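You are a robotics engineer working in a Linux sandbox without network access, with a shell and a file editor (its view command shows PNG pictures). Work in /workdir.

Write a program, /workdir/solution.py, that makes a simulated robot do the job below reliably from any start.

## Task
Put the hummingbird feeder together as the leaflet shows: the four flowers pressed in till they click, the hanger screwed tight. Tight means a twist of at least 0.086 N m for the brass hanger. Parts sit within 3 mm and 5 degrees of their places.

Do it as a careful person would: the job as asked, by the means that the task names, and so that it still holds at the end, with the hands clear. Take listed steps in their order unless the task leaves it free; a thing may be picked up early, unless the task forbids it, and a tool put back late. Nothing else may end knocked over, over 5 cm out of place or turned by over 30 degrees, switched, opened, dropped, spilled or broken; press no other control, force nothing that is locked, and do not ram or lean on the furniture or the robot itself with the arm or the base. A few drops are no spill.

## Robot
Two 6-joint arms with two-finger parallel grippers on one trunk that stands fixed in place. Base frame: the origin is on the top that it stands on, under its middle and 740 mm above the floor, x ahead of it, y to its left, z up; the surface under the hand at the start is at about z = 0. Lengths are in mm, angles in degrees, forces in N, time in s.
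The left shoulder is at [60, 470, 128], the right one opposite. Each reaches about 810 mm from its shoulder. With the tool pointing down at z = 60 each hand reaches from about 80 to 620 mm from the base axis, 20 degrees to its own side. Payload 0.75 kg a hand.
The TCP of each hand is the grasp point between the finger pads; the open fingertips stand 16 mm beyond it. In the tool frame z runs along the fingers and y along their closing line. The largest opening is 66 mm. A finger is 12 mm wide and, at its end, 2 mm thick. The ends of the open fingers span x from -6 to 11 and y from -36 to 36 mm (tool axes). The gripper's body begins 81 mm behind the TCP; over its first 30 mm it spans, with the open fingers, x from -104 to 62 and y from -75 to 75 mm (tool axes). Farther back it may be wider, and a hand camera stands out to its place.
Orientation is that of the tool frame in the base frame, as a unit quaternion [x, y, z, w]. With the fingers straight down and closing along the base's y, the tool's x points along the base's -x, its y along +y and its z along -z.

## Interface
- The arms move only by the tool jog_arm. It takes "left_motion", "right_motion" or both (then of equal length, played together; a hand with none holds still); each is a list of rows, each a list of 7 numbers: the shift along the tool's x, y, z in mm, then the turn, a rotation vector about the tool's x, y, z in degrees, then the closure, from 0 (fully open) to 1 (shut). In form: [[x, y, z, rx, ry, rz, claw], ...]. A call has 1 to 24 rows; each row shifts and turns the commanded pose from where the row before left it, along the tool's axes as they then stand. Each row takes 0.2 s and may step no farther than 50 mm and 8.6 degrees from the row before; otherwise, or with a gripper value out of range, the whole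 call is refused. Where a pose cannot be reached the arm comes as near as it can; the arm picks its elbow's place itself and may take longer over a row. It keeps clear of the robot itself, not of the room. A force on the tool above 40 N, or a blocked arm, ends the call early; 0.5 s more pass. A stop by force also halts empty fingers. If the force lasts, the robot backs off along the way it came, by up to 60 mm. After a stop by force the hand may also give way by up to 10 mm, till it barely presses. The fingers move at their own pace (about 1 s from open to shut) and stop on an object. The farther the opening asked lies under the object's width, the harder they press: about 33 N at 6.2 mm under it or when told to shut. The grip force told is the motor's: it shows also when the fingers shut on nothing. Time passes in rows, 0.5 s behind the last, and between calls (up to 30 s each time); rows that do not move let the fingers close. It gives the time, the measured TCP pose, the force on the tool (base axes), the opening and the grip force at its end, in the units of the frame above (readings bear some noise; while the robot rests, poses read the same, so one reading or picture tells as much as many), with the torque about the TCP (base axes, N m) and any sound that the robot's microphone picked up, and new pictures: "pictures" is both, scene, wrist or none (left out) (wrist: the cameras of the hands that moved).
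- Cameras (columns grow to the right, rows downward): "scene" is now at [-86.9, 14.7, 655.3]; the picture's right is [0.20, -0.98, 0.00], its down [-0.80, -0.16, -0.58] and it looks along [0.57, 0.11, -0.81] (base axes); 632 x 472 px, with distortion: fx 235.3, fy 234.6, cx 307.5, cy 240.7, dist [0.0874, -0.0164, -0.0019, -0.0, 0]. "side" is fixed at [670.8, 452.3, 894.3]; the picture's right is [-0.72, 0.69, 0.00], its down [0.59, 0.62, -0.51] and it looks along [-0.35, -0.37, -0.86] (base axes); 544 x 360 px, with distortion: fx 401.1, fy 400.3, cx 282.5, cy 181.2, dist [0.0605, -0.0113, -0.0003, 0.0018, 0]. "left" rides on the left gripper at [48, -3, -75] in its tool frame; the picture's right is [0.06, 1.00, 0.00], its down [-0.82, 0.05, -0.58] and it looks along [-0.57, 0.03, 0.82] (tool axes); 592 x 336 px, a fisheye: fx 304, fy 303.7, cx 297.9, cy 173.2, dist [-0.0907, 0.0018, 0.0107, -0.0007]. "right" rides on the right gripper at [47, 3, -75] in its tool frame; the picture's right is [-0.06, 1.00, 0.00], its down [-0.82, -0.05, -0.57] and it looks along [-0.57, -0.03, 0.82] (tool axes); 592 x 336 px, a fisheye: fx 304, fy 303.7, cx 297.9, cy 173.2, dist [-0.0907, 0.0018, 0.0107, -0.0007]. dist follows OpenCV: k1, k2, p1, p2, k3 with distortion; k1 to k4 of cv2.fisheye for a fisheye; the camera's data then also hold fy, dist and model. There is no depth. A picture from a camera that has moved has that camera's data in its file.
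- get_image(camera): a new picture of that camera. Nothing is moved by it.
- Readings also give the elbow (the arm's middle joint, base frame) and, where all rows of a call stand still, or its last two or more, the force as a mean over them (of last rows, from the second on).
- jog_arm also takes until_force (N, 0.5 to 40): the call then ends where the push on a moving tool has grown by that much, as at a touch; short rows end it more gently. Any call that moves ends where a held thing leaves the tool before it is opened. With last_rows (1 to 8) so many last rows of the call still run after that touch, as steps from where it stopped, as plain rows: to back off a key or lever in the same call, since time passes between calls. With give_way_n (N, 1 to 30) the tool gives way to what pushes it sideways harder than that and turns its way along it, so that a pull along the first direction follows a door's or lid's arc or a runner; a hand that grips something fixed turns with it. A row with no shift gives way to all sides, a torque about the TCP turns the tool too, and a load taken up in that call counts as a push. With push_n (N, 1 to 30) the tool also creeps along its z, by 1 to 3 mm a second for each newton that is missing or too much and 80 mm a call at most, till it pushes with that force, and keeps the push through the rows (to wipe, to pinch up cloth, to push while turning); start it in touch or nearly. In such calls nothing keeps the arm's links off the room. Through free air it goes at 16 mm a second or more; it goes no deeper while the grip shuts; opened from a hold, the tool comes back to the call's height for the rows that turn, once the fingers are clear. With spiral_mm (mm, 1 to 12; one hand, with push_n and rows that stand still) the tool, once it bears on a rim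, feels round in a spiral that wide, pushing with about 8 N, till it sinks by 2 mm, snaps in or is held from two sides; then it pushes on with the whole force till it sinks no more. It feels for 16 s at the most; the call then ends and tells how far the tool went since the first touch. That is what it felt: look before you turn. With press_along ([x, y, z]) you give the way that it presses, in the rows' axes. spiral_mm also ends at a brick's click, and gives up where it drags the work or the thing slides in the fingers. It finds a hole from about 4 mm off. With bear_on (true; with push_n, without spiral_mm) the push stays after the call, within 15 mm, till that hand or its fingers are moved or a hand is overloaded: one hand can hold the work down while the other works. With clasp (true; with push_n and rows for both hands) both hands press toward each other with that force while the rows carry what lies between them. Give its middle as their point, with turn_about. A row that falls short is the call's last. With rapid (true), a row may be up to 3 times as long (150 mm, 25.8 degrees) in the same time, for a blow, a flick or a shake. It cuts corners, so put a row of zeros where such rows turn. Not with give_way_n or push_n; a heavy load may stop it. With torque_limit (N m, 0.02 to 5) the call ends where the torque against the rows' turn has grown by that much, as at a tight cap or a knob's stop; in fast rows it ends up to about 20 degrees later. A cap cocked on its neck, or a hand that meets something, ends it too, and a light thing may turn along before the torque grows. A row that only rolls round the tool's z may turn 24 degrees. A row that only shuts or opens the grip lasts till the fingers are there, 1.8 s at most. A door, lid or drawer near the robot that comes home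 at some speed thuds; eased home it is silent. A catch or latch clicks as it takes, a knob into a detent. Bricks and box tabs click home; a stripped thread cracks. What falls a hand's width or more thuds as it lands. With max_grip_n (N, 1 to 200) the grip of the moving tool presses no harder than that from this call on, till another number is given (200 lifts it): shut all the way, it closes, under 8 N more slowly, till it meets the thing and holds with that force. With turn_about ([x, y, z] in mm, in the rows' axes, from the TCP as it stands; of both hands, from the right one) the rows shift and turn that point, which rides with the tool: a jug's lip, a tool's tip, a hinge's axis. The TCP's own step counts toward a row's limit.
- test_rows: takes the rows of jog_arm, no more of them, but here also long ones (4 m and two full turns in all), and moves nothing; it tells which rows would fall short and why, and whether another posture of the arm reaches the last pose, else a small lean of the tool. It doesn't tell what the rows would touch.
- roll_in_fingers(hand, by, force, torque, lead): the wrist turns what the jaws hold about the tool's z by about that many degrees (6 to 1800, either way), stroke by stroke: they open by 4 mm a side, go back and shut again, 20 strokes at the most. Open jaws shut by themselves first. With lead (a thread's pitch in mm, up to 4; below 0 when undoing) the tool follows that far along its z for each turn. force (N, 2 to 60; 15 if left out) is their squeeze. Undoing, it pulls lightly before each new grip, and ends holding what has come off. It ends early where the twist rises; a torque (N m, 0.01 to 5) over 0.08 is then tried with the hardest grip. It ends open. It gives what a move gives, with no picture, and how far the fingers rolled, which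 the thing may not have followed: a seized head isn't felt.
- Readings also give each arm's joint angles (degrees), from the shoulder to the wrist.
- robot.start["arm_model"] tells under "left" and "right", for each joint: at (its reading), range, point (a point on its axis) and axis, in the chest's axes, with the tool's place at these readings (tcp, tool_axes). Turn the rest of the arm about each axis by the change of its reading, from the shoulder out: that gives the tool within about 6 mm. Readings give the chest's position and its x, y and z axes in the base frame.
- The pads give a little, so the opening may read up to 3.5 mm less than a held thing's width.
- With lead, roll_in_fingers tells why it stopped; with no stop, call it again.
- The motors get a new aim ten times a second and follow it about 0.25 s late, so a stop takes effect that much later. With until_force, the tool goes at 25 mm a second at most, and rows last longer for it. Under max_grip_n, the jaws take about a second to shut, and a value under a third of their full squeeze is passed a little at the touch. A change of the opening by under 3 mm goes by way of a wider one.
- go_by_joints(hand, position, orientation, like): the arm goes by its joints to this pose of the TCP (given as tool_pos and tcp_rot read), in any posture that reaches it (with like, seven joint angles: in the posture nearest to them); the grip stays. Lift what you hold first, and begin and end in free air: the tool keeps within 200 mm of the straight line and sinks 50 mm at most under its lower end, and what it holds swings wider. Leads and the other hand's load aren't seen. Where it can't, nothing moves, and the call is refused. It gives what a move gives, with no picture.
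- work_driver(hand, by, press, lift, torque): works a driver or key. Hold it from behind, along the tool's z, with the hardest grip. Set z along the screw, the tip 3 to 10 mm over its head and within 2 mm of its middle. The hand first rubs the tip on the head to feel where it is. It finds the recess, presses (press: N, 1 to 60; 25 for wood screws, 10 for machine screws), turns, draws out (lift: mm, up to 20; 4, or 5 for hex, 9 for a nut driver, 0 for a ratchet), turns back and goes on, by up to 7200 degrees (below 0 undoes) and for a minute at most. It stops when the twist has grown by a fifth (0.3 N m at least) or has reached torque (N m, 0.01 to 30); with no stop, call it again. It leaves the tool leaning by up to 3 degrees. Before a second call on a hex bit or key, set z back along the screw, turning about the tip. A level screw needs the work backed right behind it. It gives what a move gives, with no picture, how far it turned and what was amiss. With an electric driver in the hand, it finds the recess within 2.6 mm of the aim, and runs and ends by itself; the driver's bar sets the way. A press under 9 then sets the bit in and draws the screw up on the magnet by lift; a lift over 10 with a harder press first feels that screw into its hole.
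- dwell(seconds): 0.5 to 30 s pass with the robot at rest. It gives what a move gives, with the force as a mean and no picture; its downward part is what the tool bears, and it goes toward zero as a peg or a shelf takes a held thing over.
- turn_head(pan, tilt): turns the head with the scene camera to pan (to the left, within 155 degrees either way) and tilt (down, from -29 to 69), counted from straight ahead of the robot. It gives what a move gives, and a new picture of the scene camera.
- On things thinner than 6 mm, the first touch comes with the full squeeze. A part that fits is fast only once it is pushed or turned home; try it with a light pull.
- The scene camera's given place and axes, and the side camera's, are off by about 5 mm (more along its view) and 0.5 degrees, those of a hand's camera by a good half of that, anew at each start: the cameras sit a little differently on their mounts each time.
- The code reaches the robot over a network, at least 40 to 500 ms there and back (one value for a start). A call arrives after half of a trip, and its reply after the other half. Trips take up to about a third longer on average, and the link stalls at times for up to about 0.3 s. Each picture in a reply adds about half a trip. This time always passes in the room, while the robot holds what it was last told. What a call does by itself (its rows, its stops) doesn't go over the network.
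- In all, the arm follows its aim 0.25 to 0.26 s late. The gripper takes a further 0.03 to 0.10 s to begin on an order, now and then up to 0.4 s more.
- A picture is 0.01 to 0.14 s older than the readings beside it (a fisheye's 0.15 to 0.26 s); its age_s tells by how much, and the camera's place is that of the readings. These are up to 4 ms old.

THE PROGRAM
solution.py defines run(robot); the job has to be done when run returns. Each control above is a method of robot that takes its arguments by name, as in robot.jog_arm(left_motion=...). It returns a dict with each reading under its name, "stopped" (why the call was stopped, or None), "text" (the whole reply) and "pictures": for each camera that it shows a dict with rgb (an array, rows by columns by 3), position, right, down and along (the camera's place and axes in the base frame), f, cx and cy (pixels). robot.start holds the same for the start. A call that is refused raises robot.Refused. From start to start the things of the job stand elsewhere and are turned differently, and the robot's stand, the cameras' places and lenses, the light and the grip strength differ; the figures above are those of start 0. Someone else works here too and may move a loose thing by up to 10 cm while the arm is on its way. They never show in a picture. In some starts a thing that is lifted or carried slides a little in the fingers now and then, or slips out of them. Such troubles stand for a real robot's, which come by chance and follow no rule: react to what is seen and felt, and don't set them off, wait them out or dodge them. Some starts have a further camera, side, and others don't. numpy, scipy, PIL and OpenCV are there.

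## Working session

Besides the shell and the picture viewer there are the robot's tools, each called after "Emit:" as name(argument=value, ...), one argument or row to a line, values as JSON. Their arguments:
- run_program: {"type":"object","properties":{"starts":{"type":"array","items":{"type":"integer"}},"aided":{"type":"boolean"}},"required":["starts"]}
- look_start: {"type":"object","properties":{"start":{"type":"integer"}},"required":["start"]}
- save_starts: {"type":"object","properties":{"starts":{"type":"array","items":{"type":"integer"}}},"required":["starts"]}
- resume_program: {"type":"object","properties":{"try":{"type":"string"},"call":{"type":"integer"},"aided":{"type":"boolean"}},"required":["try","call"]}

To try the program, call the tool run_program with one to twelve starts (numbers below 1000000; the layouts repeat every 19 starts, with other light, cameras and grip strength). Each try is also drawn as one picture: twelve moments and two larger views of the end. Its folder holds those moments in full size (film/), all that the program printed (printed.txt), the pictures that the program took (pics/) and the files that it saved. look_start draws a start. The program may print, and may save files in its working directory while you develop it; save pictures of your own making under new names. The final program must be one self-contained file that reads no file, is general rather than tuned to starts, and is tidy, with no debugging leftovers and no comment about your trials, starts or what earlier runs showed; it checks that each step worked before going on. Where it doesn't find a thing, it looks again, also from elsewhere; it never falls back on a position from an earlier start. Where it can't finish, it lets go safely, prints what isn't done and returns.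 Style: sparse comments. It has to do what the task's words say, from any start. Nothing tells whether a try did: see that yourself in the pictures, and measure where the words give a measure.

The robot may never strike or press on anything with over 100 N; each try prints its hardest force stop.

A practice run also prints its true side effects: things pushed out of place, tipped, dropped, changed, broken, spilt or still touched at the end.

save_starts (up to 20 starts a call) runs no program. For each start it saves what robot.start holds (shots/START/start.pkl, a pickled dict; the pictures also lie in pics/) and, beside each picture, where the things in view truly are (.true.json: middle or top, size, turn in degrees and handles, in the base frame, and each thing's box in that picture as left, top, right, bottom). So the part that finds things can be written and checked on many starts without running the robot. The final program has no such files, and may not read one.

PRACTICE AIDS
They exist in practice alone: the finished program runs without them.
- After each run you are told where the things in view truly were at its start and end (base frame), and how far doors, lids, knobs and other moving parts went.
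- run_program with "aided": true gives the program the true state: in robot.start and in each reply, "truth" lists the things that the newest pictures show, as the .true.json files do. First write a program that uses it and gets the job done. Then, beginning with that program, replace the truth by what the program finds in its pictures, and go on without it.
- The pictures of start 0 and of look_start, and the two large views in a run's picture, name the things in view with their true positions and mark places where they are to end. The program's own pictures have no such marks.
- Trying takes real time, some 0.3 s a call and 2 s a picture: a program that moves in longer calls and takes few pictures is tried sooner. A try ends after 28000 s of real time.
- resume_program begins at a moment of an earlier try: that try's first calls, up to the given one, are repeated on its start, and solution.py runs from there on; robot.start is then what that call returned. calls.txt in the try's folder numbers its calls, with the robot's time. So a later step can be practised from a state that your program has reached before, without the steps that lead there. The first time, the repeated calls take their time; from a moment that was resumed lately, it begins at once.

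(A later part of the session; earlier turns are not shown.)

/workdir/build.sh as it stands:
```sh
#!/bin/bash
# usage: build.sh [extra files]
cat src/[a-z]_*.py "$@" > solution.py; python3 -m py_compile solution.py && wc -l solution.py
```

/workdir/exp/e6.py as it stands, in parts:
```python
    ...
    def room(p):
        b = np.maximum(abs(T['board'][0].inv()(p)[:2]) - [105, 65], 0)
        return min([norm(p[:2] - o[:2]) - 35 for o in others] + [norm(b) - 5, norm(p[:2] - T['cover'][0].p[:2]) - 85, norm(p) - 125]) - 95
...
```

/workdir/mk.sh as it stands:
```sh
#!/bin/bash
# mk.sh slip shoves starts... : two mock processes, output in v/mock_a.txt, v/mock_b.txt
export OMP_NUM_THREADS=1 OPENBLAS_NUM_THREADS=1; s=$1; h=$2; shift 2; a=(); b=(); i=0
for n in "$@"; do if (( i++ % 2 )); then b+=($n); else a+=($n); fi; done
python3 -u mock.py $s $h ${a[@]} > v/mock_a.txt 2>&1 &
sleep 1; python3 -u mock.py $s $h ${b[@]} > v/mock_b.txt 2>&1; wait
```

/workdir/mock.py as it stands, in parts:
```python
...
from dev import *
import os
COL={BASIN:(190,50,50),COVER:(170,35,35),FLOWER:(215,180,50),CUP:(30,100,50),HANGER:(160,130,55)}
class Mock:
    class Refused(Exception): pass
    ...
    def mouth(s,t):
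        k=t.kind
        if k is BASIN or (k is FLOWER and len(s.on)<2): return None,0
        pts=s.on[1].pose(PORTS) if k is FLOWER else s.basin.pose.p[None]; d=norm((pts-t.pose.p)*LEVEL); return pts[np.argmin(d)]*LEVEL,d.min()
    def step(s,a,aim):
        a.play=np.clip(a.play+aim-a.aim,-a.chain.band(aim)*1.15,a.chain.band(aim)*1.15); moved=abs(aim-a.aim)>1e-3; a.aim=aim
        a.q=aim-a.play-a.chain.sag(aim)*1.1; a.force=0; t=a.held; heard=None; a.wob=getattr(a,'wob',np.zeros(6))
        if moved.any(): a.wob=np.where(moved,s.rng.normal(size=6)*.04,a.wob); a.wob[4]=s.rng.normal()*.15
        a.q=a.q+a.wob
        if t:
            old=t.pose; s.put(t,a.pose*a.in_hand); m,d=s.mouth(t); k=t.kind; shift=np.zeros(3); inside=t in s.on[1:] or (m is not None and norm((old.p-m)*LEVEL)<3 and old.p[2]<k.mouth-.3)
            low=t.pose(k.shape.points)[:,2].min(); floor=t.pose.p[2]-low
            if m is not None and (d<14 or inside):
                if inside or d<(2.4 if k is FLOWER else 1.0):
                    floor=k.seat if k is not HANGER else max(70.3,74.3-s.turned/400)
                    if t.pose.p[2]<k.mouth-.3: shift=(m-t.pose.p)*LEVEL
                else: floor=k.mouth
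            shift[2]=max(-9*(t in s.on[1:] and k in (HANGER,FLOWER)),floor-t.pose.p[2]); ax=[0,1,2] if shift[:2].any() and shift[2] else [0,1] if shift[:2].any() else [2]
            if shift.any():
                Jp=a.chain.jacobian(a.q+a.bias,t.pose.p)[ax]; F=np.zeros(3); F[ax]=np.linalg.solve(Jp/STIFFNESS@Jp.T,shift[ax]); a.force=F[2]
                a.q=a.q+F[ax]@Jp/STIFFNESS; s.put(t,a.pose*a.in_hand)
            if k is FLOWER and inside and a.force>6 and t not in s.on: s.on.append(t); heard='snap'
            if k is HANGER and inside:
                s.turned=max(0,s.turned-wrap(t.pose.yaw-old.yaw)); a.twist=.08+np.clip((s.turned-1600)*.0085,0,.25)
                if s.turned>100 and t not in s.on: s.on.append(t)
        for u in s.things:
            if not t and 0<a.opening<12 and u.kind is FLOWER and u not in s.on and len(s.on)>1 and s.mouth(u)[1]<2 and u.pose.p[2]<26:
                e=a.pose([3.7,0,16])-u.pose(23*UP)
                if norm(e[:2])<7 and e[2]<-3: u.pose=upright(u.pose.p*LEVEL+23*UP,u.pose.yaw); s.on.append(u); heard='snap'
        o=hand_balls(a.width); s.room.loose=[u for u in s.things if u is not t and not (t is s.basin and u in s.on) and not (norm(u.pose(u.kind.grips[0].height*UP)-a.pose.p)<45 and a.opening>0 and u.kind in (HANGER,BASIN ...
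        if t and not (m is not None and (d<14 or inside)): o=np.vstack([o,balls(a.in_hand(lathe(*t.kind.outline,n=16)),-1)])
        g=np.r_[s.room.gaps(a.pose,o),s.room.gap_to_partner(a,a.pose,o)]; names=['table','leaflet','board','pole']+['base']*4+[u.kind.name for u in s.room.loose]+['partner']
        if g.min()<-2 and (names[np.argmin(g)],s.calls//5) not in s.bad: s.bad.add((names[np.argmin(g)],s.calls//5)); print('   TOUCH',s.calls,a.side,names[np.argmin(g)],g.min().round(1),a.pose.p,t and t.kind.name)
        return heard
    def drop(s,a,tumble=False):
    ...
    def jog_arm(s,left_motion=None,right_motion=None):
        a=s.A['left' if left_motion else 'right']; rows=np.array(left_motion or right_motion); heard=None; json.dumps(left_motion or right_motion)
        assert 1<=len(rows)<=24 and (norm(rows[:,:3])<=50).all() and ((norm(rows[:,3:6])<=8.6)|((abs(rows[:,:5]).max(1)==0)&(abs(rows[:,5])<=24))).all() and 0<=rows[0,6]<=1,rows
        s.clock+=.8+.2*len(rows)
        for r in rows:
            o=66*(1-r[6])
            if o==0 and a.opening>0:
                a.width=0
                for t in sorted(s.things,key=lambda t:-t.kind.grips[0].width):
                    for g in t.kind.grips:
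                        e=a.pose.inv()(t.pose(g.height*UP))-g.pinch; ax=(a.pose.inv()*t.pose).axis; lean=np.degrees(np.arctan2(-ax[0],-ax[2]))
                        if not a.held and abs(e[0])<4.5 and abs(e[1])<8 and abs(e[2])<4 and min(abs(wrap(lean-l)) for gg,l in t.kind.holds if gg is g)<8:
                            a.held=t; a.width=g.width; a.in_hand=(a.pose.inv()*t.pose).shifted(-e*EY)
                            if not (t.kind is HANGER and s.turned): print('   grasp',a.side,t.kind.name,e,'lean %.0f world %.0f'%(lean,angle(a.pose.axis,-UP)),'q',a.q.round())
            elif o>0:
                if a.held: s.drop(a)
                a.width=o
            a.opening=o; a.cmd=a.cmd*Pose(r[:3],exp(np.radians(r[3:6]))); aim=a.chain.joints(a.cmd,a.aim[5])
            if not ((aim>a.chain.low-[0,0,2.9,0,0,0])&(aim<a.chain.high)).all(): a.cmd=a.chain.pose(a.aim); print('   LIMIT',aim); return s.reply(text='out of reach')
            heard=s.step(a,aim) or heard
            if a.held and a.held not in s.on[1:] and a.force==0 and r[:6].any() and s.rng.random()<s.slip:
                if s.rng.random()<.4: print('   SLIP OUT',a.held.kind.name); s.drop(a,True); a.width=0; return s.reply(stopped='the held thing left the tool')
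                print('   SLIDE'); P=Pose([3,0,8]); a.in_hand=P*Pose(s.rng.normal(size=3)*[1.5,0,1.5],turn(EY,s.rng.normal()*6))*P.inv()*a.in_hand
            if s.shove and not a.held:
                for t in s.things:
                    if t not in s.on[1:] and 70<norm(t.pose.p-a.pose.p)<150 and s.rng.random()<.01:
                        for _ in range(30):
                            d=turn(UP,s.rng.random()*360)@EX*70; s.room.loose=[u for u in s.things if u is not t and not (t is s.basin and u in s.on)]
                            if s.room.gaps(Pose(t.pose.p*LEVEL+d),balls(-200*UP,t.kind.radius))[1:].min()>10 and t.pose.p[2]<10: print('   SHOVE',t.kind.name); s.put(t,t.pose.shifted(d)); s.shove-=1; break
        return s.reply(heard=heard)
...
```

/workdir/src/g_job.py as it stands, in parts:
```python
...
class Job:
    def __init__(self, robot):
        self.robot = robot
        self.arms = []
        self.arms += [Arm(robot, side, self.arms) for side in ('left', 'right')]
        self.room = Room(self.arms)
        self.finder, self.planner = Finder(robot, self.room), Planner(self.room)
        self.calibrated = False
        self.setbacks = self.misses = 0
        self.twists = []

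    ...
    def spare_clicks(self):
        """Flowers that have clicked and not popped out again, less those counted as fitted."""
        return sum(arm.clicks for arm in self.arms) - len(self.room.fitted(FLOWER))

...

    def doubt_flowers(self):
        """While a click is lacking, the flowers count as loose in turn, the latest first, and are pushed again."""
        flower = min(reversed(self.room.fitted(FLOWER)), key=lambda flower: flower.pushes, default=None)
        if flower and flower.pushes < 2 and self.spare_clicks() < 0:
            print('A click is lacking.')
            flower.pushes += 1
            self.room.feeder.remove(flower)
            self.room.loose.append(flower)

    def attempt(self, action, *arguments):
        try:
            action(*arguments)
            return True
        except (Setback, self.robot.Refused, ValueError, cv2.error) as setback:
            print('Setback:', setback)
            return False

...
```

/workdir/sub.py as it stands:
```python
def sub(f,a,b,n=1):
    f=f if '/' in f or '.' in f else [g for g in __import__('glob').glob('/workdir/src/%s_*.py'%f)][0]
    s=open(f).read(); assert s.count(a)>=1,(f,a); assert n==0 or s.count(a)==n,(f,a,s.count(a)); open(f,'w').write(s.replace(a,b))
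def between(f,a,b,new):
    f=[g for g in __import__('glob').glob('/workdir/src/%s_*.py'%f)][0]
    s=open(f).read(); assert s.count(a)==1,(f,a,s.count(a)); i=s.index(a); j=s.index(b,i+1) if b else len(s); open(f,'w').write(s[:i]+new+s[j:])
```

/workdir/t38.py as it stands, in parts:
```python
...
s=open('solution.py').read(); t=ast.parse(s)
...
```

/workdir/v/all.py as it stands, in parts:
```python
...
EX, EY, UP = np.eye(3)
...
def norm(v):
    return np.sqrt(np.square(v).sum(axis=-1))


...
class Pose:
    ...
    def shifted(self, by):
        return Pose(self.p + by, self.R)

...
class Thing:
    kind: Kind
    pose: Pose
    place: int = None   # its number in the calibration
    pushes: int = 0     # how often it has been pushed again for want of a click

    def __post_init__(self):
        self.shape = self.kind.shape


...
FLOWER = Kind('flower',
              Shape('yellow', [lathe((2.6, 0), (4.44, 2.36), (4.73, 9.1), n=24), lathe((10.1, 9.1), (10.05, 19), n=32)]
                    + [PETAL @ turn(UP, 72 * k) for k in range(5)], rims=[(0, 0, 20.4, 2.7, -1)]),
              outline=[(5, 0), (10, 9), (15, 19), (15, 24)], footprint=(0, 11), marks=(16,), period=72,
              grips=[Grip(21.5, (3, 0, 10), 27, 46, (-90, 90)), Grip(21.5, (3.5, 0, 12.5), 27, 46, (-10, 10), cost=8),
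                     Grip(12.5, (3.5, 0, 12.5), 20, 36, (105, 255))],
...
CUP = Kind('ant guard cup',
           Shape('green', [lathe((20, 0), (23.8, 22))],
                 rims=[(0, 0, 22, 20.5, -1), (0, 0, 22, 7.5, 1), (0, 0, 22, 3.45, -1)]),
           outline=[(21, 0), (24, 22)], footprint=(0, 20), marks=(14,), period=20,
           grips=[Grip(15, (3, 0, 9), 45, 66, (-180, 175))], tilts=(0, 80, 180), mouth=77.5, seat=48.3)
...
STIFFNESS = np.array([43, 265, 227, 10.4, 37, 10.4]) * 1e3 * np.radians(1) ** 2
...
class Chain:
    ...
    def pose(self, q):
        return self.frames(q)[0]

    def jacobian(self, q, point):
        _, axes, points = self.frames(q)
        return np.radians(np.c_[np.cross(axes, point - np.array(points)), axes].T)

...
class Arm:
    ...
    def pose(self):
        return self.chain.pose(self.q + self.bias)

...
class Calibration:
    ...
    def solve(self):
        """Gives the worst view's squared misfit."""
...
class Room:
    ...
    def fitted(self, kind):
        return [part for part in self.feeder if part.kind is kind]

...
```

```bash
cd /workdir && python - <<'EOF'
from sub import *
sub('mock.py',"if k is FLOWER and inside and a.force>6 and t not in s.on: s.on.append(t); heard='snap'",
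"""if k is FLOWER and inside and a.force>6 and t not in s.on and not getattr(t,'stiff',0):
                if 'noclick' in MODE and s.rng.random()<.3: t.stiff=1; print('   NO CLICK')
                else:
                    s.on.append(t); heard='snap'
                    if 'deaf' in MODE and s.rng.random()<.25: heard=None; print('   UNHEARD')""")
sub('mock.py',"                if a.held: s.drop(a)\n","""                if a.held and 'pop' in MODE:
                    u=a.held if a.held.kind is FLOWER else s.on[2] if a.held.kind is CUP and 'late' in MODE else None
                    if u in s.on and u.kind is FLOWER and s.rng.random()<(.3 if u is a.held else 1): s.on.remove(u); heard='pop'; print('   POP'); u.pose=u.pose.shifted(UP*(u is not a.held))
                if a.held: s.drop(a)
""")
sub('mock.py',"import os\n","import os\nMODE=os.environ.get('MODE','')\n")
sub('mock.py',"s.on.append(u); heard='snap'","s.on.append(u); heard='snap'; print('   PUSHED HOME')")
EOF
./build.sh && python t38.py; MODE=poplate,noclick timeout 570 ./mk.sh 0 0 16 10 7 21; grep -v -E "grasp|put " v/mock_a.txt v/mock_b.txt | cut -c1-170
```

```text
1818 solution.py
Counter({110: 61, 120: 3})
v/mock_a.txt:== start 16
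v/mock_a.txt:Setback: the views of the basin do not agree
v/mock_a.txt:The cover is in, seen 0.6 mm from its place.
v/mock_a.txt:The flower is in, seen 0.1 mm from its place.
v/mock_a.txt:The flower is in, seen 0.1 mm from its place.
v/mock_a.txt:   POP
v/mock_a.txt:The flower is in, seen 2.0 mm from its place.
v/mock_a.txt:A click is lacking.
v/mock_a.txt:   TOUCH 131 right flower -3.9 [252.16 -42.89  61.18] None
v/mock_a.txt:   PUSHED HOME
v/mock_a.txt:The flower is in, seen 0.1 mm from its place.
v/mock_a.txt:   NO CLICK
v/mock_a.txt:The flower is in, seen 2.0 mm from its place.
v/mock_a.txt:A click is lacking.
v/mock_a.txt:   TOUCH 164 left flower -3.4 [206.71  39.24  61.6 ] None
v/mock_a.txt:   PUSHED HOME
v/mock_a.txt:   TOUCH 165 left flower -3.2 [206.54  40.57  59.81] None
v/mock_a.txt:The flower is in, seen 0.3 mm from its place.
v/mock_a.txt:   POP
v/mock_a.txt:The ant guard cup is in, seen 0.2 mm from its place.
v/mock_a.txt:A click is lacking.
v/mock_a.txt:   TOUCH 195 right flower -2.4 [273.07  23.27  60.56] None
v/mock_a.txt:   TOUCH 198 right basin -18.8 [265.91  13.5   28.43] None
v/mock_a.txt:   TOUCH 199 right cover -37.8 [262.39   6.75  10.71] None
v/mock_a.txt:   TOUCH 200 right cover -51.3 [260.54   2.95  -4.01] None
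v/mock_a.txt:   TOUCH 200 right basin -56.5 [260.04  -0.09 -11.02] None
v/mock_a.txt:The flower is in, seen 0.6 mm from its place.
v/mock_a.txt:A click is lacking.
v/mock_a.txt:   TOUCH 211 right flower -3.9 [189.09 -24.35  60.15] None
v/mock_a.txt:   PUSHED HOME
v/mock_a.txt:The flower is in, seen 0.2 mm from its place.
v/mock_a.txt:   TOUCH 221 right table -11.6 [ 200.04 -261.77   21.01] hanger
v/mock_a.txt:   TOUCH 225 right table -6.1 [407.63 -42.06  26.33] hanger
v/mock_a.txt:   TOUCH 236 left table -11.6 [410.14 -36.29  18.15] hanger
v/mock_a.txt:The hanger is in, seen 0.3 mm from its place.
v/mock_a.txt:== end 16 on 8 turned 1631 clock 841 calls 362 pics 170 real 46 bias err 0.44
v/mock_a.txt:== start 7
v/mock_a.txt:The cover is in, seen 0.2 mm from its place.
v/mock_a.txt:   NO CLICK
v/mock_a.txt:The flower is in, seen 2.0 mm from its place.
v/mock_a.txt:A click is lacking.
v/mock_a.txt:   TOUCH 82 right flower -2.1 [185.96 -22.41  62.92] None
v/mock_a.txt:   PUSHED HOME
v/mock_a.txt:The flower is in, seen 0.2 mm from its place.
v/mock_a.txt:The flower is in, seen 0.1 mm from its place.
v/mock_a.txt:   NO CLICK
v/mock_a.txt:The flower is in, seen 2.0 mm from its place.
v/mock_a.txt:A click is lacking.
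v/mock_a.txt:   TOUCH 133 left flower -2.6 [254.74 -25.45  62.41] None
v/mock_a.txt:   PUSHED HOME
v/mock_a.txt:   TOUCH 135 left flower -8.2 [253.35 -24.15  54.79] None
v/mock_a.txt:The flower is in, seen 0.2 mm from its place.
v/mock_a.txt:   POP
v/mock_a.txt:The flower is in, seen 2.0 mm from its place.
v/mock_a.txt:A click is lacking.
v/mock_a.txt:   TOUCH 164 left flower -2.6 [251.46  40.22  62.44] None
v/mock_a.txt:   PUSHED HOME
v/mock_a.txt:   TOUCH 165 left flower -2.7 [251.78  40.54  60.33] None
v/mock_a.txt:The flower is in, seen 0.1 mm from its place.
v/mock_a.txt:   POP
v/mock_a.txt:The ant guard cup is in, seen 0.2 mm from its place.
v/mock_a.txt:A click is lacking.
v/mock_a.txt:   TOUCH 195 right flower -2.5 [182.94  44.58  60.61] None
v/mock_a.txt:   TOUCH 198 right cover -16.3 [180.44  40.13  32.08] None
v/mock_a.txt:   TOUCH 200 right cover -38.3 [177.18  33.24   0.92] None
v/mock_a.txt:   TOUCH 200 right basin -39.4 [176.37  30.64  -7.11] None
v/mock_a.txt:The flower is in, seen 0.3 mm from its place.
v/mock_a.txt:A click is lacking.
v/mock_a.txt:   TOUCH 211 right flower -4.5 [181.69  42.67  58.59] None
v/mock_a.txt:   TOUCH 213 right cover -16.1 [178.75  35.05  32.36] None
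v/mock_a.txt:   TOUCH 214 right basin -37.1 [175.63  29.2    9.66] None
v/mock_a.txt:   TOUCH 215 right basin -38.6 [175.03  27.87   2.98] None
v/mock_a.txt:   TOUCH 215 right cover -43.9 [174.03  22.48 -11.8 ] None
v/mock_a.txt:The flower is in, seen 0.7 mm from its place.
v/mock_a.txt:A click is lacking.
v/mock_a.txt:   TOUCH 226 right flower -3.6 [254.5   45.36  59.44] None
v/mock_a.txt:   TOUCH 228 right basin -9.7 [250.37  40.64  37.33] None
v/mock_a.txt:   TOUCH 229 right cover -28.4 [248.62  36.55  19.81] None
v/mock_a.txt:   TOUCH 230 right cover -48.0 [245.68  30.83  -0.71] None
v/mock_a.txt:   TOUCH 230 right basin -52.9 [245.35  29.34  -8.66] None
v/mock_a.txt:The flower is in, seen 0.5 mm from its place.
v/mock_a.txt:A click is lacking.
v/mock_a.txt:   TOUCH 235 right flower -2.0 [247.24  34.66  61.23] None
v/mock_a.txt:   TOUCH 240 left flower -2.4 [254.2  -26.56  60.68] None
v/mock_a.txt:   TOUCH 243 left basin -12.2 [248.77 -19.4   34.89] None
v/mock_a.txt:   TOUCH 244 left cover -41.7 [243.64 -10.36   6.59] None
v/mock_a.txt:   TOUCH 245 left cover -48.1 [242.89  -9.06  -1.05] None
v/mock_a.txt:   TOUCH 247 left basin -35.6 [242.34  -7.24  11.6 ] None
v/mock_a.txt:The flower is in, seen 0.6 mm from its place.
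v/mock_a.txt:A click is lacking.
v/mock_a.txt:   TOUCH 255 left flower -2.9 [183.03 -25.28  61.2 ] None
v/mock_a.txt:   PUSHED HOME
v/mock_a.txt:The flower is in, seen 0.3 mm from its place.
v/mock_a.txt:The hanger is in, seen 0.3 mm from its place.
v/mock_a.txt:== end 7 on 8 turned 1633 clock 880 calls 378 pics 165 real 44 bias err 0.41
v/mock_b.txt:== start 10
v/mock_b.txt:The cover is in, seen 0.2 mm from its place.
v/mock_b.txt:The flower is in, seen 0.1 mm from its place.
v/mock_b.txt:The flower is in, seen 0.1 mm from its place.
v/mock_b.txt:The flower is in, seen 0.2 mm from its place.
v/mock_b.txt:The flower is in, seen 0.1 mm from its place.
v/mock_b.txt:   POP
v/mock_b.txt:The ant guard cup is in, seen 0.2 mm from its place.
v/mock_b.txt:A click is lacking.
v/mock_b.txt:   TOUCH 195 right flower -2.3 [185.56  36.3   60.7 ] None
v/mock_b.txt:   TOUCH 198 right basin -15.5 [187.78  28.12  31.82] None
v/mock_b.txt:   TOUCH 199 right cover -34.4 [187.77  20.7   14.15] None
v/mock_b.txt:   TOUCH 200 right cover -46.8 [187.69  16.05   0.95] None
v/mock_b.txt:   TOUCH 202 right basin -24.8 [186.01  17.81  22.84] None
v/mock_b.txt:The flower is in, seen 0.8 mm from its place.
v/mock_b.txt:A click is lacking.
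v/mock_b.txt:   TOUCH 210 right flower -2.3 [257.46  36.24  60.72] None
v/mock_b.txt:   TOUCH 213 right cover -18.2 [258.38  25.7   30.23] None
v/mock_b.txt:   TOUCH 215 right basin -48.4 [256.64  14.91  -2.79] None
v/mock_b.txt:   TOUCH 217 right cover -46.0 [254.86  12.67   1.3 ] None
v/mock_b.txt:The flower is in, seen 0.3 mm from its place.
v/mock_b.txt:A click is lacking.
v/mock_b.txt:   TOUCH 225 left flower -2.4 [256.46 -33.54  60.64] None
v/mock_b.txt:   TOUCH 228 left basin -15.9 [255.25 -25.7   31.3 ] None
v/mock_b.txt:   TOUCH 228 left cover -22.4 [255.07 -25.    25.97] None
v/mock_b.txt:   TOUCH 230 left cover -48.1 [252.69 -17.69  -0.57] None
v/mock_b.txt:   TOUCH 232 left basin -29.1 [252.31 -17.85  18.41] None
v/mock_b.txt:The flower is in, seen 2.6 mm from its place.
v/mock_b.txt:A click is lacking.
v/mock_b.txt:   TOUCH 235 left flower -2.0 [254.78 -23.23  61.45] None
v/mock_b.txt:   TOUCH 240 left flower -3.0 [184.93 -34.42  61.02] None
v/mock_b.txt:   PUSHED HOME
v/mock_b.txt:The flower is in, seen 0.1 mm from its place.
v/mock_b.txt:The hanger is in, seen 0.1 mm from its place.
v/mock_b.txt:== end 10 on 8 turned 1652 clock 847 calls 368 pics 162 real 49 bias err 0.34
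v/mock_b.txt:== start 21
v/mock_b.txt:The cover is in, seen 0.3 mm from its place.
v/mock_b.txt:   POP
v/mock_b.txt:The flower is in, seen 2.1 mm from its place.
v/mock_b.txt:A click is lacking.
v/mock_b.txt:   TOUCH 77 right flower -2.7 [187.53  -4.34  62.35] None
v/mock_b.txt:   PUSHED HOME
v/mock_b.txt:   TOUCH 80 right flower -2.9 [185.52  -7.18  60.24] None
v/mock_b.txt:The flower is in, seen 0.2 mm from its place.
v/mock_b.txt:   NO CLICK
v/mock_b.txt:The flower is in, seen 2.0 mm from its place.
v/mock_b.txt:A click is lacking.
v/mock_b.txt:   TOUCH 137 left flower -2.7 [256.44  40.85  62.41] None
v/mock_b.txt:   PUSHED HOME
v/mock_b.txt:   TOUCH 140 left flower -2.2 [256.31  44.73  60.85] None
v/mock_b.txt:The flower is in, seen 0.1 mm from its place.
v/mock_b.txt:   POP
v/mock_b.txt:The flower is in, seen 2.1 mm from its place.
v/mock_b.txt:A click is lacking.
v/mock_b.txt:   TOUCH 169 left flower -2.7 [257.3  -25.63  62.41] None
v/mock_b.txt:   PUSHED HOME
v/mock_b.txt:   TOUCH 170 left flower -3.4 [257.99 -25.48  59.74] None
v/mock_b.txt:The flower is in, seen 0.2 mm from its place.
v/mock_b.txt:   POP
v/mock_b.txt:The flower is in, seen 2.0 mm from its place.
v/mock_b.txt:A click is lacking.
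v/mock_b.txt:   TOUCH 201 left flower -3.6 [189.44  42.86  61.46] None
v/mock_b.txt:   PUSHED HOME
v/mock_b.txt:The flower is in, seen 0.2 mm from its place.
v/mock_b.txt:   POP
v/mock_b.txt:The ant guard cup is in, seen 0.2 mm from its place.
v/mock_b.txt:A click is lacking.
v/mock_b.txt:   TOUCH 231 right flower -2.3 [184.38  44.66  60.78] None
v/mock_b.txt:   TOUCH 234 right cover -13.6 [178.26  35.65  34.95] None
v/mock_b.txt:   TOUCH 235 right cover -29.9 [176.12  29.58  18.54] None
v/mock_b.txt:   TOUCH 235 right basin -37.7 [174.76  25.99   5.12] None
v/mock_b.txt:Setback: the flower is not to be seen
v/mock_b.txt:   TOUCH 248 right flower -3.1 [184.93  45.72  59.98] None
v/mock_b.txt:   TOUCH 250 right flower -13.6 [182.24  40.32  48.06] None
v/mock_b.txt:   TOUCH 251 right cover -13.8 [179.95  37.19  34.7 ] None
v/mock_b.txt:   TOUCH 252 right basin -35.7 [175.86  29.87  10.23] None
v/mock_b.txt:   TOUCH 255 right basin -46.4 [172.31  16.9  -14.49] None
v/mock_b.txt:   TOUCH 255 right cover -39.3 [174.27  21.39  -0.18] None
v/mock_b.txt:The flower is in, seen 0.9 mm from its place.
v/mock_b.txt:A click is lacking.
v/mock_b.txt:   TOUCH 263 right flower -2.7 [184.56  44.45  60.31] None
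v/mock_b.txt:   TOUCH 265 right flower -11.6 [182.55  40.93  49.85] None
v/mock_b.txt:   TOUCH 266 right cover -12.5 [179.77  36.36  36.02] None
v/mock_b.txt:   TOUCH 268 right basin -38.9 [174.27  25.25  -2.01] None
v/mock_b.txt:   TOUCH 270 right basin -43.5 [173.27  20.21 -11.54] None
v/mock_b.txt:   TOUCH 270 right cover -37.0 [174.73  22.4   11.31] None
v/mock_b.txt:Setback: the flower is not to be seen
v/mock_b.txt:   TOUCH 280 right flower -2.5 [184.53  45.56  60.6 ] None
v/mock_b.txt:   TOUCH 283 right cover -12.1 [179.36  37.3   36.39] None
v/mock_b.txt:   TOUCH 285 right cover -41.0 [174.7   23.48  -2.11] None
v/mock_b.txt:   TOUCH 285 right basin -47.9 [172.18  16.61 -16.13] None
v/mock_b.txt:The flower is in, seen 0.8 mm from its place.
v/mock_b.txt:A click is lacking.
v/mock_b.txt:   TOUCH 295 right flower -3.5 [183.78  45.07  59.57] None
v/mock_b.txt:   TOUCH 298 right cover -14.7 [179.18  34.16  33.88] None
v/mock_b.txt:   TOUCH 299 right basin -36.6 [175.52  25.93   9.2 ] None
v/mock_b.txt:   TOUCH 300 right basin -39.6 [173.33  21.47  -4.37] None
v/mock_b.txt:   TOUCH 302 right cover -41.4 [171.74  16.12  -8.15] None
v/mock_b.txt:Setback: the flower is not to be seen
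v/mock_b.txt:   TOUCH 312 right flower -3.0 [184.29  44.43  60.07] None
v/mock_b.txt:   TOUCH 315 right cover -12.3 [179.95  36.62  36.14] None
v/mock_b.txt:   TOUCH 316 right basin -37.3 [175.9   25.34   7.6 ] None
v/mock_b.txt:The flower is in, seen 0.8 mm from its place.
v/mock_b.txt:A click is lacking.
v/mock_b.txt:   TOUCH 327 right flower -2.6 [184.62  42.3   60.45] None
v/mock_b.txt:   TOUCH 330 right cover -13.2 [178.38  33.98  35.4 ] None
v/mock_b.txt:   TOUCH 331 right basin -38.0 [173.72  21.7    4.84] None
v/mock_b.txt:Setback: the flower is not to be seen
v/mock_b.txt:   TOUCH 344 right flower -3.2 [185.25  44.82  59.87] None
v/mock_b.txt:   TOUCH 345 right flower -6.1 [183.78  43.63  56.95] None
v/mock_b.txt:   TOUCH 347 right cover -13.7 [179.31  35.35  34.77] None
v/mock_b.txt:   TOUCH 349 right basin -47.6 [172.19  16.62 -15.81] None
v/mock_b.txt:   TOUCH 350 right basin -47.7 [172.19  16.62 -15.81] None
v/mock_b.txt:   TOUCH 351 right cover -36.4 [174.3   21.35  11.67] None
v/mock_b.txt:The flower is in, seen 0.8 mm from its place.
v/mock_b.txt:A click is lacking.
v/mock_b.txt:   TOUCH 359 right flower -2.5 [185.41  44.11  60.5 ] None
v/mock_b.txt:   TOUCH 360 right flower -6.3 [183.47  43.87  56.76] None
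v/mock_b.txt:   TOUCH 361 right cover -10.4 [179.93  35.97  38.13] None
v/mock_b.txt:   TOUCH 363 right basin -37.4 [175.64  24.3    8.95] None
v/mock_b.txt:   TOUCH 365 right basin -50.4 [172.    14.98 -19.02] None
v/mock_b.txt:   TOUCH 366 right cover -40.2 [172.27  15.7   -6.98] None
v/mock_b.txt:Setback: the flower is not to be seen
v/mock_b.txt:   TOUCH 376 right flower -2.6 [184.92  44.03  60.51] None
v/mock_b.txt:   TOUCH 379 right cover -14.8 [179.22  35.32  33.72] None
v/mock_b.txt:   TOUCH 380 right cover -32.4 [176.44  27.72  15.77] None
v/mock_b.txt:   TOUCH 380 right basin -36.6 [175.21  25.56   9.26] None
v/mock_b.txt:The flower is in, seen 0.6 mm from its place.
v/mock_b.txt:A click is lacking.
v/mock_b.txt:   TOUCH 391 right flower -2.3 [183.97  43.48  60.71] None
v/mock_b.txt:   TOUCH 393 right cover -9.8 [179.11  37.56  38.6 ] None
v/mock_b.txt:   TOUCH 395 right cover -31.8 [176.19  29.28  16.67] None
v/mock_b.txt:   TOUCH 395 right basin -35.2 [174.78  27.74  10.63] None
v/mock_b.txt:Setback: the flower is not to be seen
v/mock_b.txt:   TOUCH 408 right flower -3.0 [185.14  44.36  60.01] None
v/mock_b.txt:   TOUCH 410 right flower -13.4 [181.95  40.12  48.85] None
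v/mock_b.txt:   TOUCH 411 right cover -13.9 [179.51  34.3   34.59] None
v/mock_b.txt:   TOUCH 413 right basin -48.5 [172.28  15.85 -16.65] None
v/mock_b.txt:   TOUCH 415 right cover -43.9 [171.89  15.03 -11.79] None
v/mock_b.txt:   TOUCH 415 right basin -41.5 [173.5   17.19  -4.66] None
v/mock_b.txt:The flower is in, seen 0.7 mm from its place.
v/mock_b.txt:A click is lacking.
v/mock_b.txt:   TOUCH 423 right flower -3.0 [183.78  44.13  60.04] None
v/mock_b.txt:   TOUCH 425 right flower -11.3 [180.77  39.12  47.84] None
v/mock_b.txt:   TOUCH 426 right cover -14.6 [178.93  35.29  33.91] None
v/mock_b.txt:ne 123, in send
v/mock_b.txt:  File "/workdir/v/all.py", line 775, in send
v/mock_b.txt:    reply = self.robot.jog_arm(**{self.side + '_motion': rows[first:first + 24]})
v/mock_b.txt:  File "<string>", line 14, in call
v/mock_b.txt:TimeoutError: clock
v/mock_b.txt:
v/mock_b.txt:== end 21 on 6 turned 0 clock 1102 calls 427 pics 205 real 73 bias err 0.34
```

```bash
cd /workdir && python - <<'EOF'
from sub import *
between('g',"    def doubt_flowers(self):","    def attempt(",'''    def doubt_flowers(self):
        """While a click is lacking, the flowers count as loose in turn, the latest first, and are pushed again."""
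        flowers = self.room.fitted(FLOWER)
        if self.spare_clicks() >= 0:
            self.doubts = 0
        elif self.doubts < 2 * len(flowers):
            print('A click is lacking.')
            flower = flowers[0 if self.doubts else -1]
            self.room.feeder.remove(flower)
            self.room.loose.append(flower)
            self.doubts += 1

''')
sub('g',"self.setbacks = self.misses = 0","self.setbacks = self.misses = self.doubts = 0")
sub('c',"    pushes: int = 0     # how often it has been pushed again for want of a click\n","")
sub('mock.py',"""            if not t and 0<a.opening<12 and u.kind is FLOWER and u not in s.on and len(s.on)>1 and s.mouth(u)[1]<2 and u.pose.p[2]<26:
                e=a.pose([3.7,0,16])-u.pose(23*UP)
                if norm(e[:2])<7 and e[2]<-3: u.pose""","""            if not t and 0<a.opening<12 and u.kind is FLOWER and len(s.on)>1 and s.mouth(u)[1]<2 and u.pose.p[2]<26:
                e=a.pose([3.7,0,16])-u.pose(23*UP)
                if norm(e[:2])<12 and e[2]<0:
                    Jp=a.chain.jacobian(a.q+a.bias,a.pose([3.7,0,16]))[[2]]; F=np.linalg.solve(Jp/STIFFNESS@Jp.T,-e[2:]); a.force=F[0]; a.q=a.q+F@Jp/STIFFNESS
                if norm(e[:2])<7 and a.force>7 and u not in s.on: u.pose""")
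EOF
./build.sh && python t38.py; MODE=poplate,noclick timeout 280 ./mk.sh 0 0 16 21; grep -v -E "grasp|put |table.*hanger" v/mock_a.txt v/mock_b.txt | cut -c1-170;  MODE=deaf timeout 280 ./mk.sh 0 0 7 10; grep -v -E "grasp|put |table.*hanger" v/mock_a.txt v/mock_b.txt | cut -c1-170
```

```text
1820 solution.py
Counter({110: 61, 120: 3})
v/mock_a.txt:== start 16
v/mock_a.txt:Setback: the views of the basin do not agree
v/mock_a.txt:The cover is in, seen 0.6 mm from its place.
v/mock_a.txt:The flower is in, seen 0.1 mm from its place.
v/mock_a.txt:The flower is in, seen 0.1 mm from its place.
v/mock_a.txt:   POP
v/mock_a.txt:The flower is in, seen 2.0 mm from its place.
v/mock_a.txt:A click is lacking.
v/mock_a.txt:   PUSHED HOME
v/mock_a.txt:The flower is in, seen 0.1 mm from its place.
v/mock_a.txt:   NO CLICK
v/mock_a.txt:The flower is in, seen 2.0 mm from its place.
v/mock_a.txt:A click is lacking.
v/mock_a.txt:   TOUCH 166 left flower -10.3 [207.62  48.68  49.06] None
v/mock_a.txt:   TOUCH 167 left cover -13.0 [206.58  56.46  35.28] None
v/mock_a.txt:   TOUCH 167 left basin -12.1 [205.88  59.96  29.03] None
v/mock_a.txt:The flower is in, seen 2.0 mm from its place.
v/mock_a.txt:A click is lacking.
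v/mock_a.txt:   TOUCH 181 right flower -9.4 [182.67 -31.41  47.78] None
v/mock_a.txt:   TOUCH 182 right cover -15.8 [180.12 -38.28  32.45] None
v/mock_a.txt:   TOUCH 184 right basin -13.3 [179.15 -42.18  31.96] None
v/mock_a.txt:The flower is in, seen 0.8 mm from its place.
v/mock_a.txt:A click is lacking.
v/mock_a.txt:   TOUCH 196 right flower -9.6 [264.04  17.46  41.38] None
v/mock_a.txt:   TOUCH 197 right basin -14.2 [263.53  14.6   32.93] None
v/mock_a.txt:The flower is in, seen 0.7 mm from its place.
v/mock_a.txt:A click is lacking.
v/mock_a.txt:   TOUCH 212 right flower -11.4 [246.63 -47.91  43.69] None
v/mock_a.txt:The flower is in, seen 0.1 mm from its place.
v/mock_a.txt:A click is lacking.
v/mock_a.txt:   PUSHED HOME
v/mock_a.txt:The flower is in, seen 0.1 mm from its place.
v/mock_a.txt:   POP
v/mock_a.txt:The ant guard cup is in, seen 0.2 mm from its place.
v/mock_a.txt:A click is lacking.
v/mock_a.txt:   TOUCH 258 right flower -13.5 [198.31  33.17  43.37] None
v/mock_a.txt:   TOUCH 259 right cover -15.0 [196.53  29.65  33.61] None
v/mock_a.txt:   TOUCH 260 right cover -30.5 [194.95  23.84  18.26] None
v/mock_a.txt:   TOUCH 261 right basin -17.5 [194.33  23.89  30.19] None
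v/mock_a.txt:   TOUCH 261 right flower -10.0 [195.8   25.85  38.04] None
v/mock_a.txt:The flower is in, seen 0.3 mm from its place.
v/mock_a.txt:A click is lacking.
v/mock_a.txt:   PUSHED HOME
v/mock_a.txt:The flower is in, seen 0.1 mm from its place.
v/mock_a.txt:   TOUCH 369 left hanger -15.8 [229.41  -0.74 138.46] None
v/mock_a.txt:Setback: the hanger is not properly gripped
v/mock_a.txt:   TOUCH 370 left hanger -16.4 [228.65  -1.22 137.86] None
v/mock_a.txt:The hanger is in, seen 0.5 mm from its place.
v/mock_a.txt:== end 16 on 8 turned 1650 clock 1043 calls 440 pics 205 real 58 bias err 0.44
v/mock_b.txt:== start 21
v/mock_b.txt:The cover is in, seen 0.3 mm from its place.
v/mock_b.txt:   POP
v/mock_b.txt:The flower is in, seen 2.1 mm from its place.
v/mock_b.txt:A click is lacking.
v/mock_b.txt:   PUSHED HOME
v/mock_b.txt:The flower is in, seen 0.2 mm from its place.
v/mock_b.txt:   POP
v/mock_b.txt:The flower is in, seen 2.0 mm from its place.
v/mock_b.txt:A click is lacking.
v/mock_b.txt:   TOUCH 144 left flower -8.5 [260.21  49.17  51.55] None
v/mock_b.txt:   TOUCH 145 left flower -8.7 [260.76  51.38  45.81] None
v/mock_b.txt:   TOUCH 145 left cover -13.3 [259.11  56.16  34.99] None
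v/mock_b.txt:The flower is in, seen 2.1 mm from its place.
v/mock_b.txt:A click is lacking.
v/mock_b.txt:   TOUCH 159 right flower -8.1 [181.32 -31.26  49.57] None
v/mock_b.txt:   TOUCH 160 right flower -7.8 [179.54 -33.56  43.67] None
v/mock_b.txt:   TOUCH 160 right cover -9.5 [179.1  -36.91  38.86] None
v/mock_b.txt:   TOUCH 160 right basin -13.3 [178.44 -39.07  33.15] None
v/mock_b.txt:The flower is in, seen 0.2 mm from its place.
v/mock_b.txt:A click is lacking.
v/mock_b.txt:   TOUCH 174 left flower -9.1 [260.92  48.62  51.96] None
v/mock_b.txt:   TOUCH 175 left flower -7.6 [259.91  52.32  45.08] None
v/mock_b.txt:   TOUCH 175 left cover -8.5 [259.99  54.64  39.83] None
v/mock_b.txt:The flower is in, seen 2.0 mm from its place.
v/mock_b.txt:A click is lacking.
v/mock_b.txt:   TOUCH 190 right flower -11.9 [179.72 -29.34  45.08] None
v/mock_b.txt:   TOUCH 191 right cover -15.9 [177.42 -35.1   32.38] None
v/mock_b.txt:   TOUCH 193 right basin -12.5 [175.99 -37.95  31.22] None
v/mock_b.txt:The flower is in, seen 0.2 mm from its place.
v/mock_b.txt:   NO CLICK
v/mock_b.txt:The flower is in, seen 1.3 mm from its place.
v/mock_b.txt:A click is lacking.
v/mock_b.txt:   TOUCH 227 left flower -8.7 [261.05  49.06  51.09] None
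v/mock_b.txt:   TOUCH 228 left cover -12.8 [258.36  55.75  35.51] None
v/mock_b.txt:   TOUCH 230 left cover -18.3 [256.64  62.64  17.64] None
v/mock_b.txt:   TOUCH 231 left flower -2.8 [256.74  59.09  45.79] None
v/mock_b.txt:The flower is in, seen 1.3 mm from its place.
v/mock_b.txt:A click is lacking.
v/mock_b.txt:   TOUCH 243 right flower -7.2 [180.82 -31.14  46.41] None
v/mock_b.txt:   TOUCH 244 right cover -9.5 [178.64 -35.16  38.7 ] None
v/mock_b.txt:   TOUCH 244 right basin -12.7 [178.72 -36.72  32.56] None
v/mock_b.txt:   TOUCH 245 right basin -12.8 [178.25 -39.87  25.41] None
v/mock_b.txt:   TOUCH 246 right cover -12.0 [177.86 -40.29  30.5 ] None
v/mock_b.txt:   TOUCH 246 right flower -4.3 [178.59 -39.06  45.61] None
v/mock_b.txt:The flower is in, seen 0.4 mm from its place.
v/mock_b.txt:   NO CLICK
v/mock_b.txt:The flower is in, seen 1.7 mm from its place.
v/mock_b.txt:A click is lacking.
v/mock_b.txt:   TOUCH 282 right flower -10.9 [245.19 -31.13  48.64] None
v/mock_b.txt:   TOUCH 283 right cover -15.8 [241.64 -37.17  32.76] None
v/mock_b.txt:   TOUCH 285 right cover -16.3 [238.6  -41.71  32.38] None
v/mock_b.txt:   TOUCH 285 right flower -4.7 [239.49 -40.35  46.9 ] None
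v/mock_b.txt:The flower is in, seen 1.2 mm from its place.
v/mock_b.txt:A click is lacking.
v/mock_b.txt:   TOUCH 297 left flower -9.1 [262.03  48.76  50.73] None
v/mock_b.txt:   TOUCH 298 left cover -13.3 [260.24  57.01  34.97] None
v/mock_b.txt:   TOUCH 300 left cover -14.6 [257.98  59.47  33.62] None
v/mock_b.txt:   TOUCH 300 left flower -2.7 [258.85  56.83  50.28] None
v/mock_b.txt:The flower is in, seen 1.0 mm from its place.
v/mock_b.txt:   POP
v/mock_b.txt:The ant guard cup is in, seen 1.0 mm from its place.
v/mock_b.txt:The hanger is in, seen 1.1 mm from its place.
v/mock_b.txt:Not done: a flower's click, a flower's click, a flower's click, a flower's click
v/mock_b.txt:== end 21 on 4 turned 1636 clock 1021 calls 445 pics 188 real 56 bias err 0.35
v/mock_a.txt:== start 7
v/mock_a.txt:The cover is in, seen 0.2 mm from its place.
v/mock_a.txt:   UNHEARD
v/mock_a.txt:The flower is in, seen 0.2 mm from its place.
v/mock_a.txt:A click is lacking.
v/mock_a.txt:The flower is in, seen 0.2 mm from its place.
v/mock_a.txt:A click is lacking.
v/mock_a.txt:The flower is in, seen 0.1 mm from its place.
v/mock_a.txt:The flower is in, seen 0.1 mm from its place.
v/mock_a.txt:A click is lacking.
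v/mock_a.txt:The flower is in, seen 0.1 mm from its place.
v/mock_a.txt:A click is lacking.
v/mock_a.txt:   TOUCH 156 left flower -10.4 [176.66  47.6   43.93] None
v/mock_a.txt:The flower is in, seen 0.1 mm from its place.
v/mock_a.txt:The flower is in, seen 0.1 mm from its place.
v/mock_a.txt:A click is lacking.
v/mock_a.txt:   TOUCH 193 right flower -10.5 [178.35 -30.27  46.9 ] None
v/mock_a.txt:The flower is in, seen 0.2 mm from its place.
v/mock_a.txt:A click is lacking.
v/mock_a.txt:   TOUCH 206 left flower -10.8 [176.97  47.26  44.83] None
v/mock_a.txt:The flower is in, seen 0.1 mm from its place.
v/mock_a.txt:The flower is in, seen 0.2 mm from its place.
v/mock_a.txt:A click is lacking.
v/mock_a.txt:The flower is in, seen 0.1 mm from its place.
v/mock_a.txt:A click is lacking.
v/mock_a.txt:The flower is in, seen 0.1 mm from its place.
v/mock_a.txt:The ant guard cup is in, seen 0.1 mm from its place.
v/mock_a.txt:The hanger is in, seen 0.4 mm from its place.
v/mock_a.txt:Not done: a flower's click
v/mock_a.txt:== end 7 on 8 turned 1632 clock 915 calls 401 pics 165 real 47 bias err 0.41
v/mock_b.txt:== start 10
v/mock_b.txt:The cover is in, seen 0.2 mm from its place.
v/mock_b.txt:The flower is in, seen 0.1 mm from its place.
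v/mock_b.txt:The flower is in, seen 0.1 mm from its place.
v/mock_b.txt:The flower is in, seen 0.1 mm from its place.
v/mock_b.txt:The flower is in, seen 0.2 mm from its place.
v/mock_b.txt:The ant guard cup is in, seen 0.0 mm from its place.
v/mock_b.txt:The hanger is in, seen 0.3 mm from its place.
v/mock_b.txt:== end 10 on 8 turned 1629 clock 704 calls 313 pics 140 real 46 bias err 0.39
```

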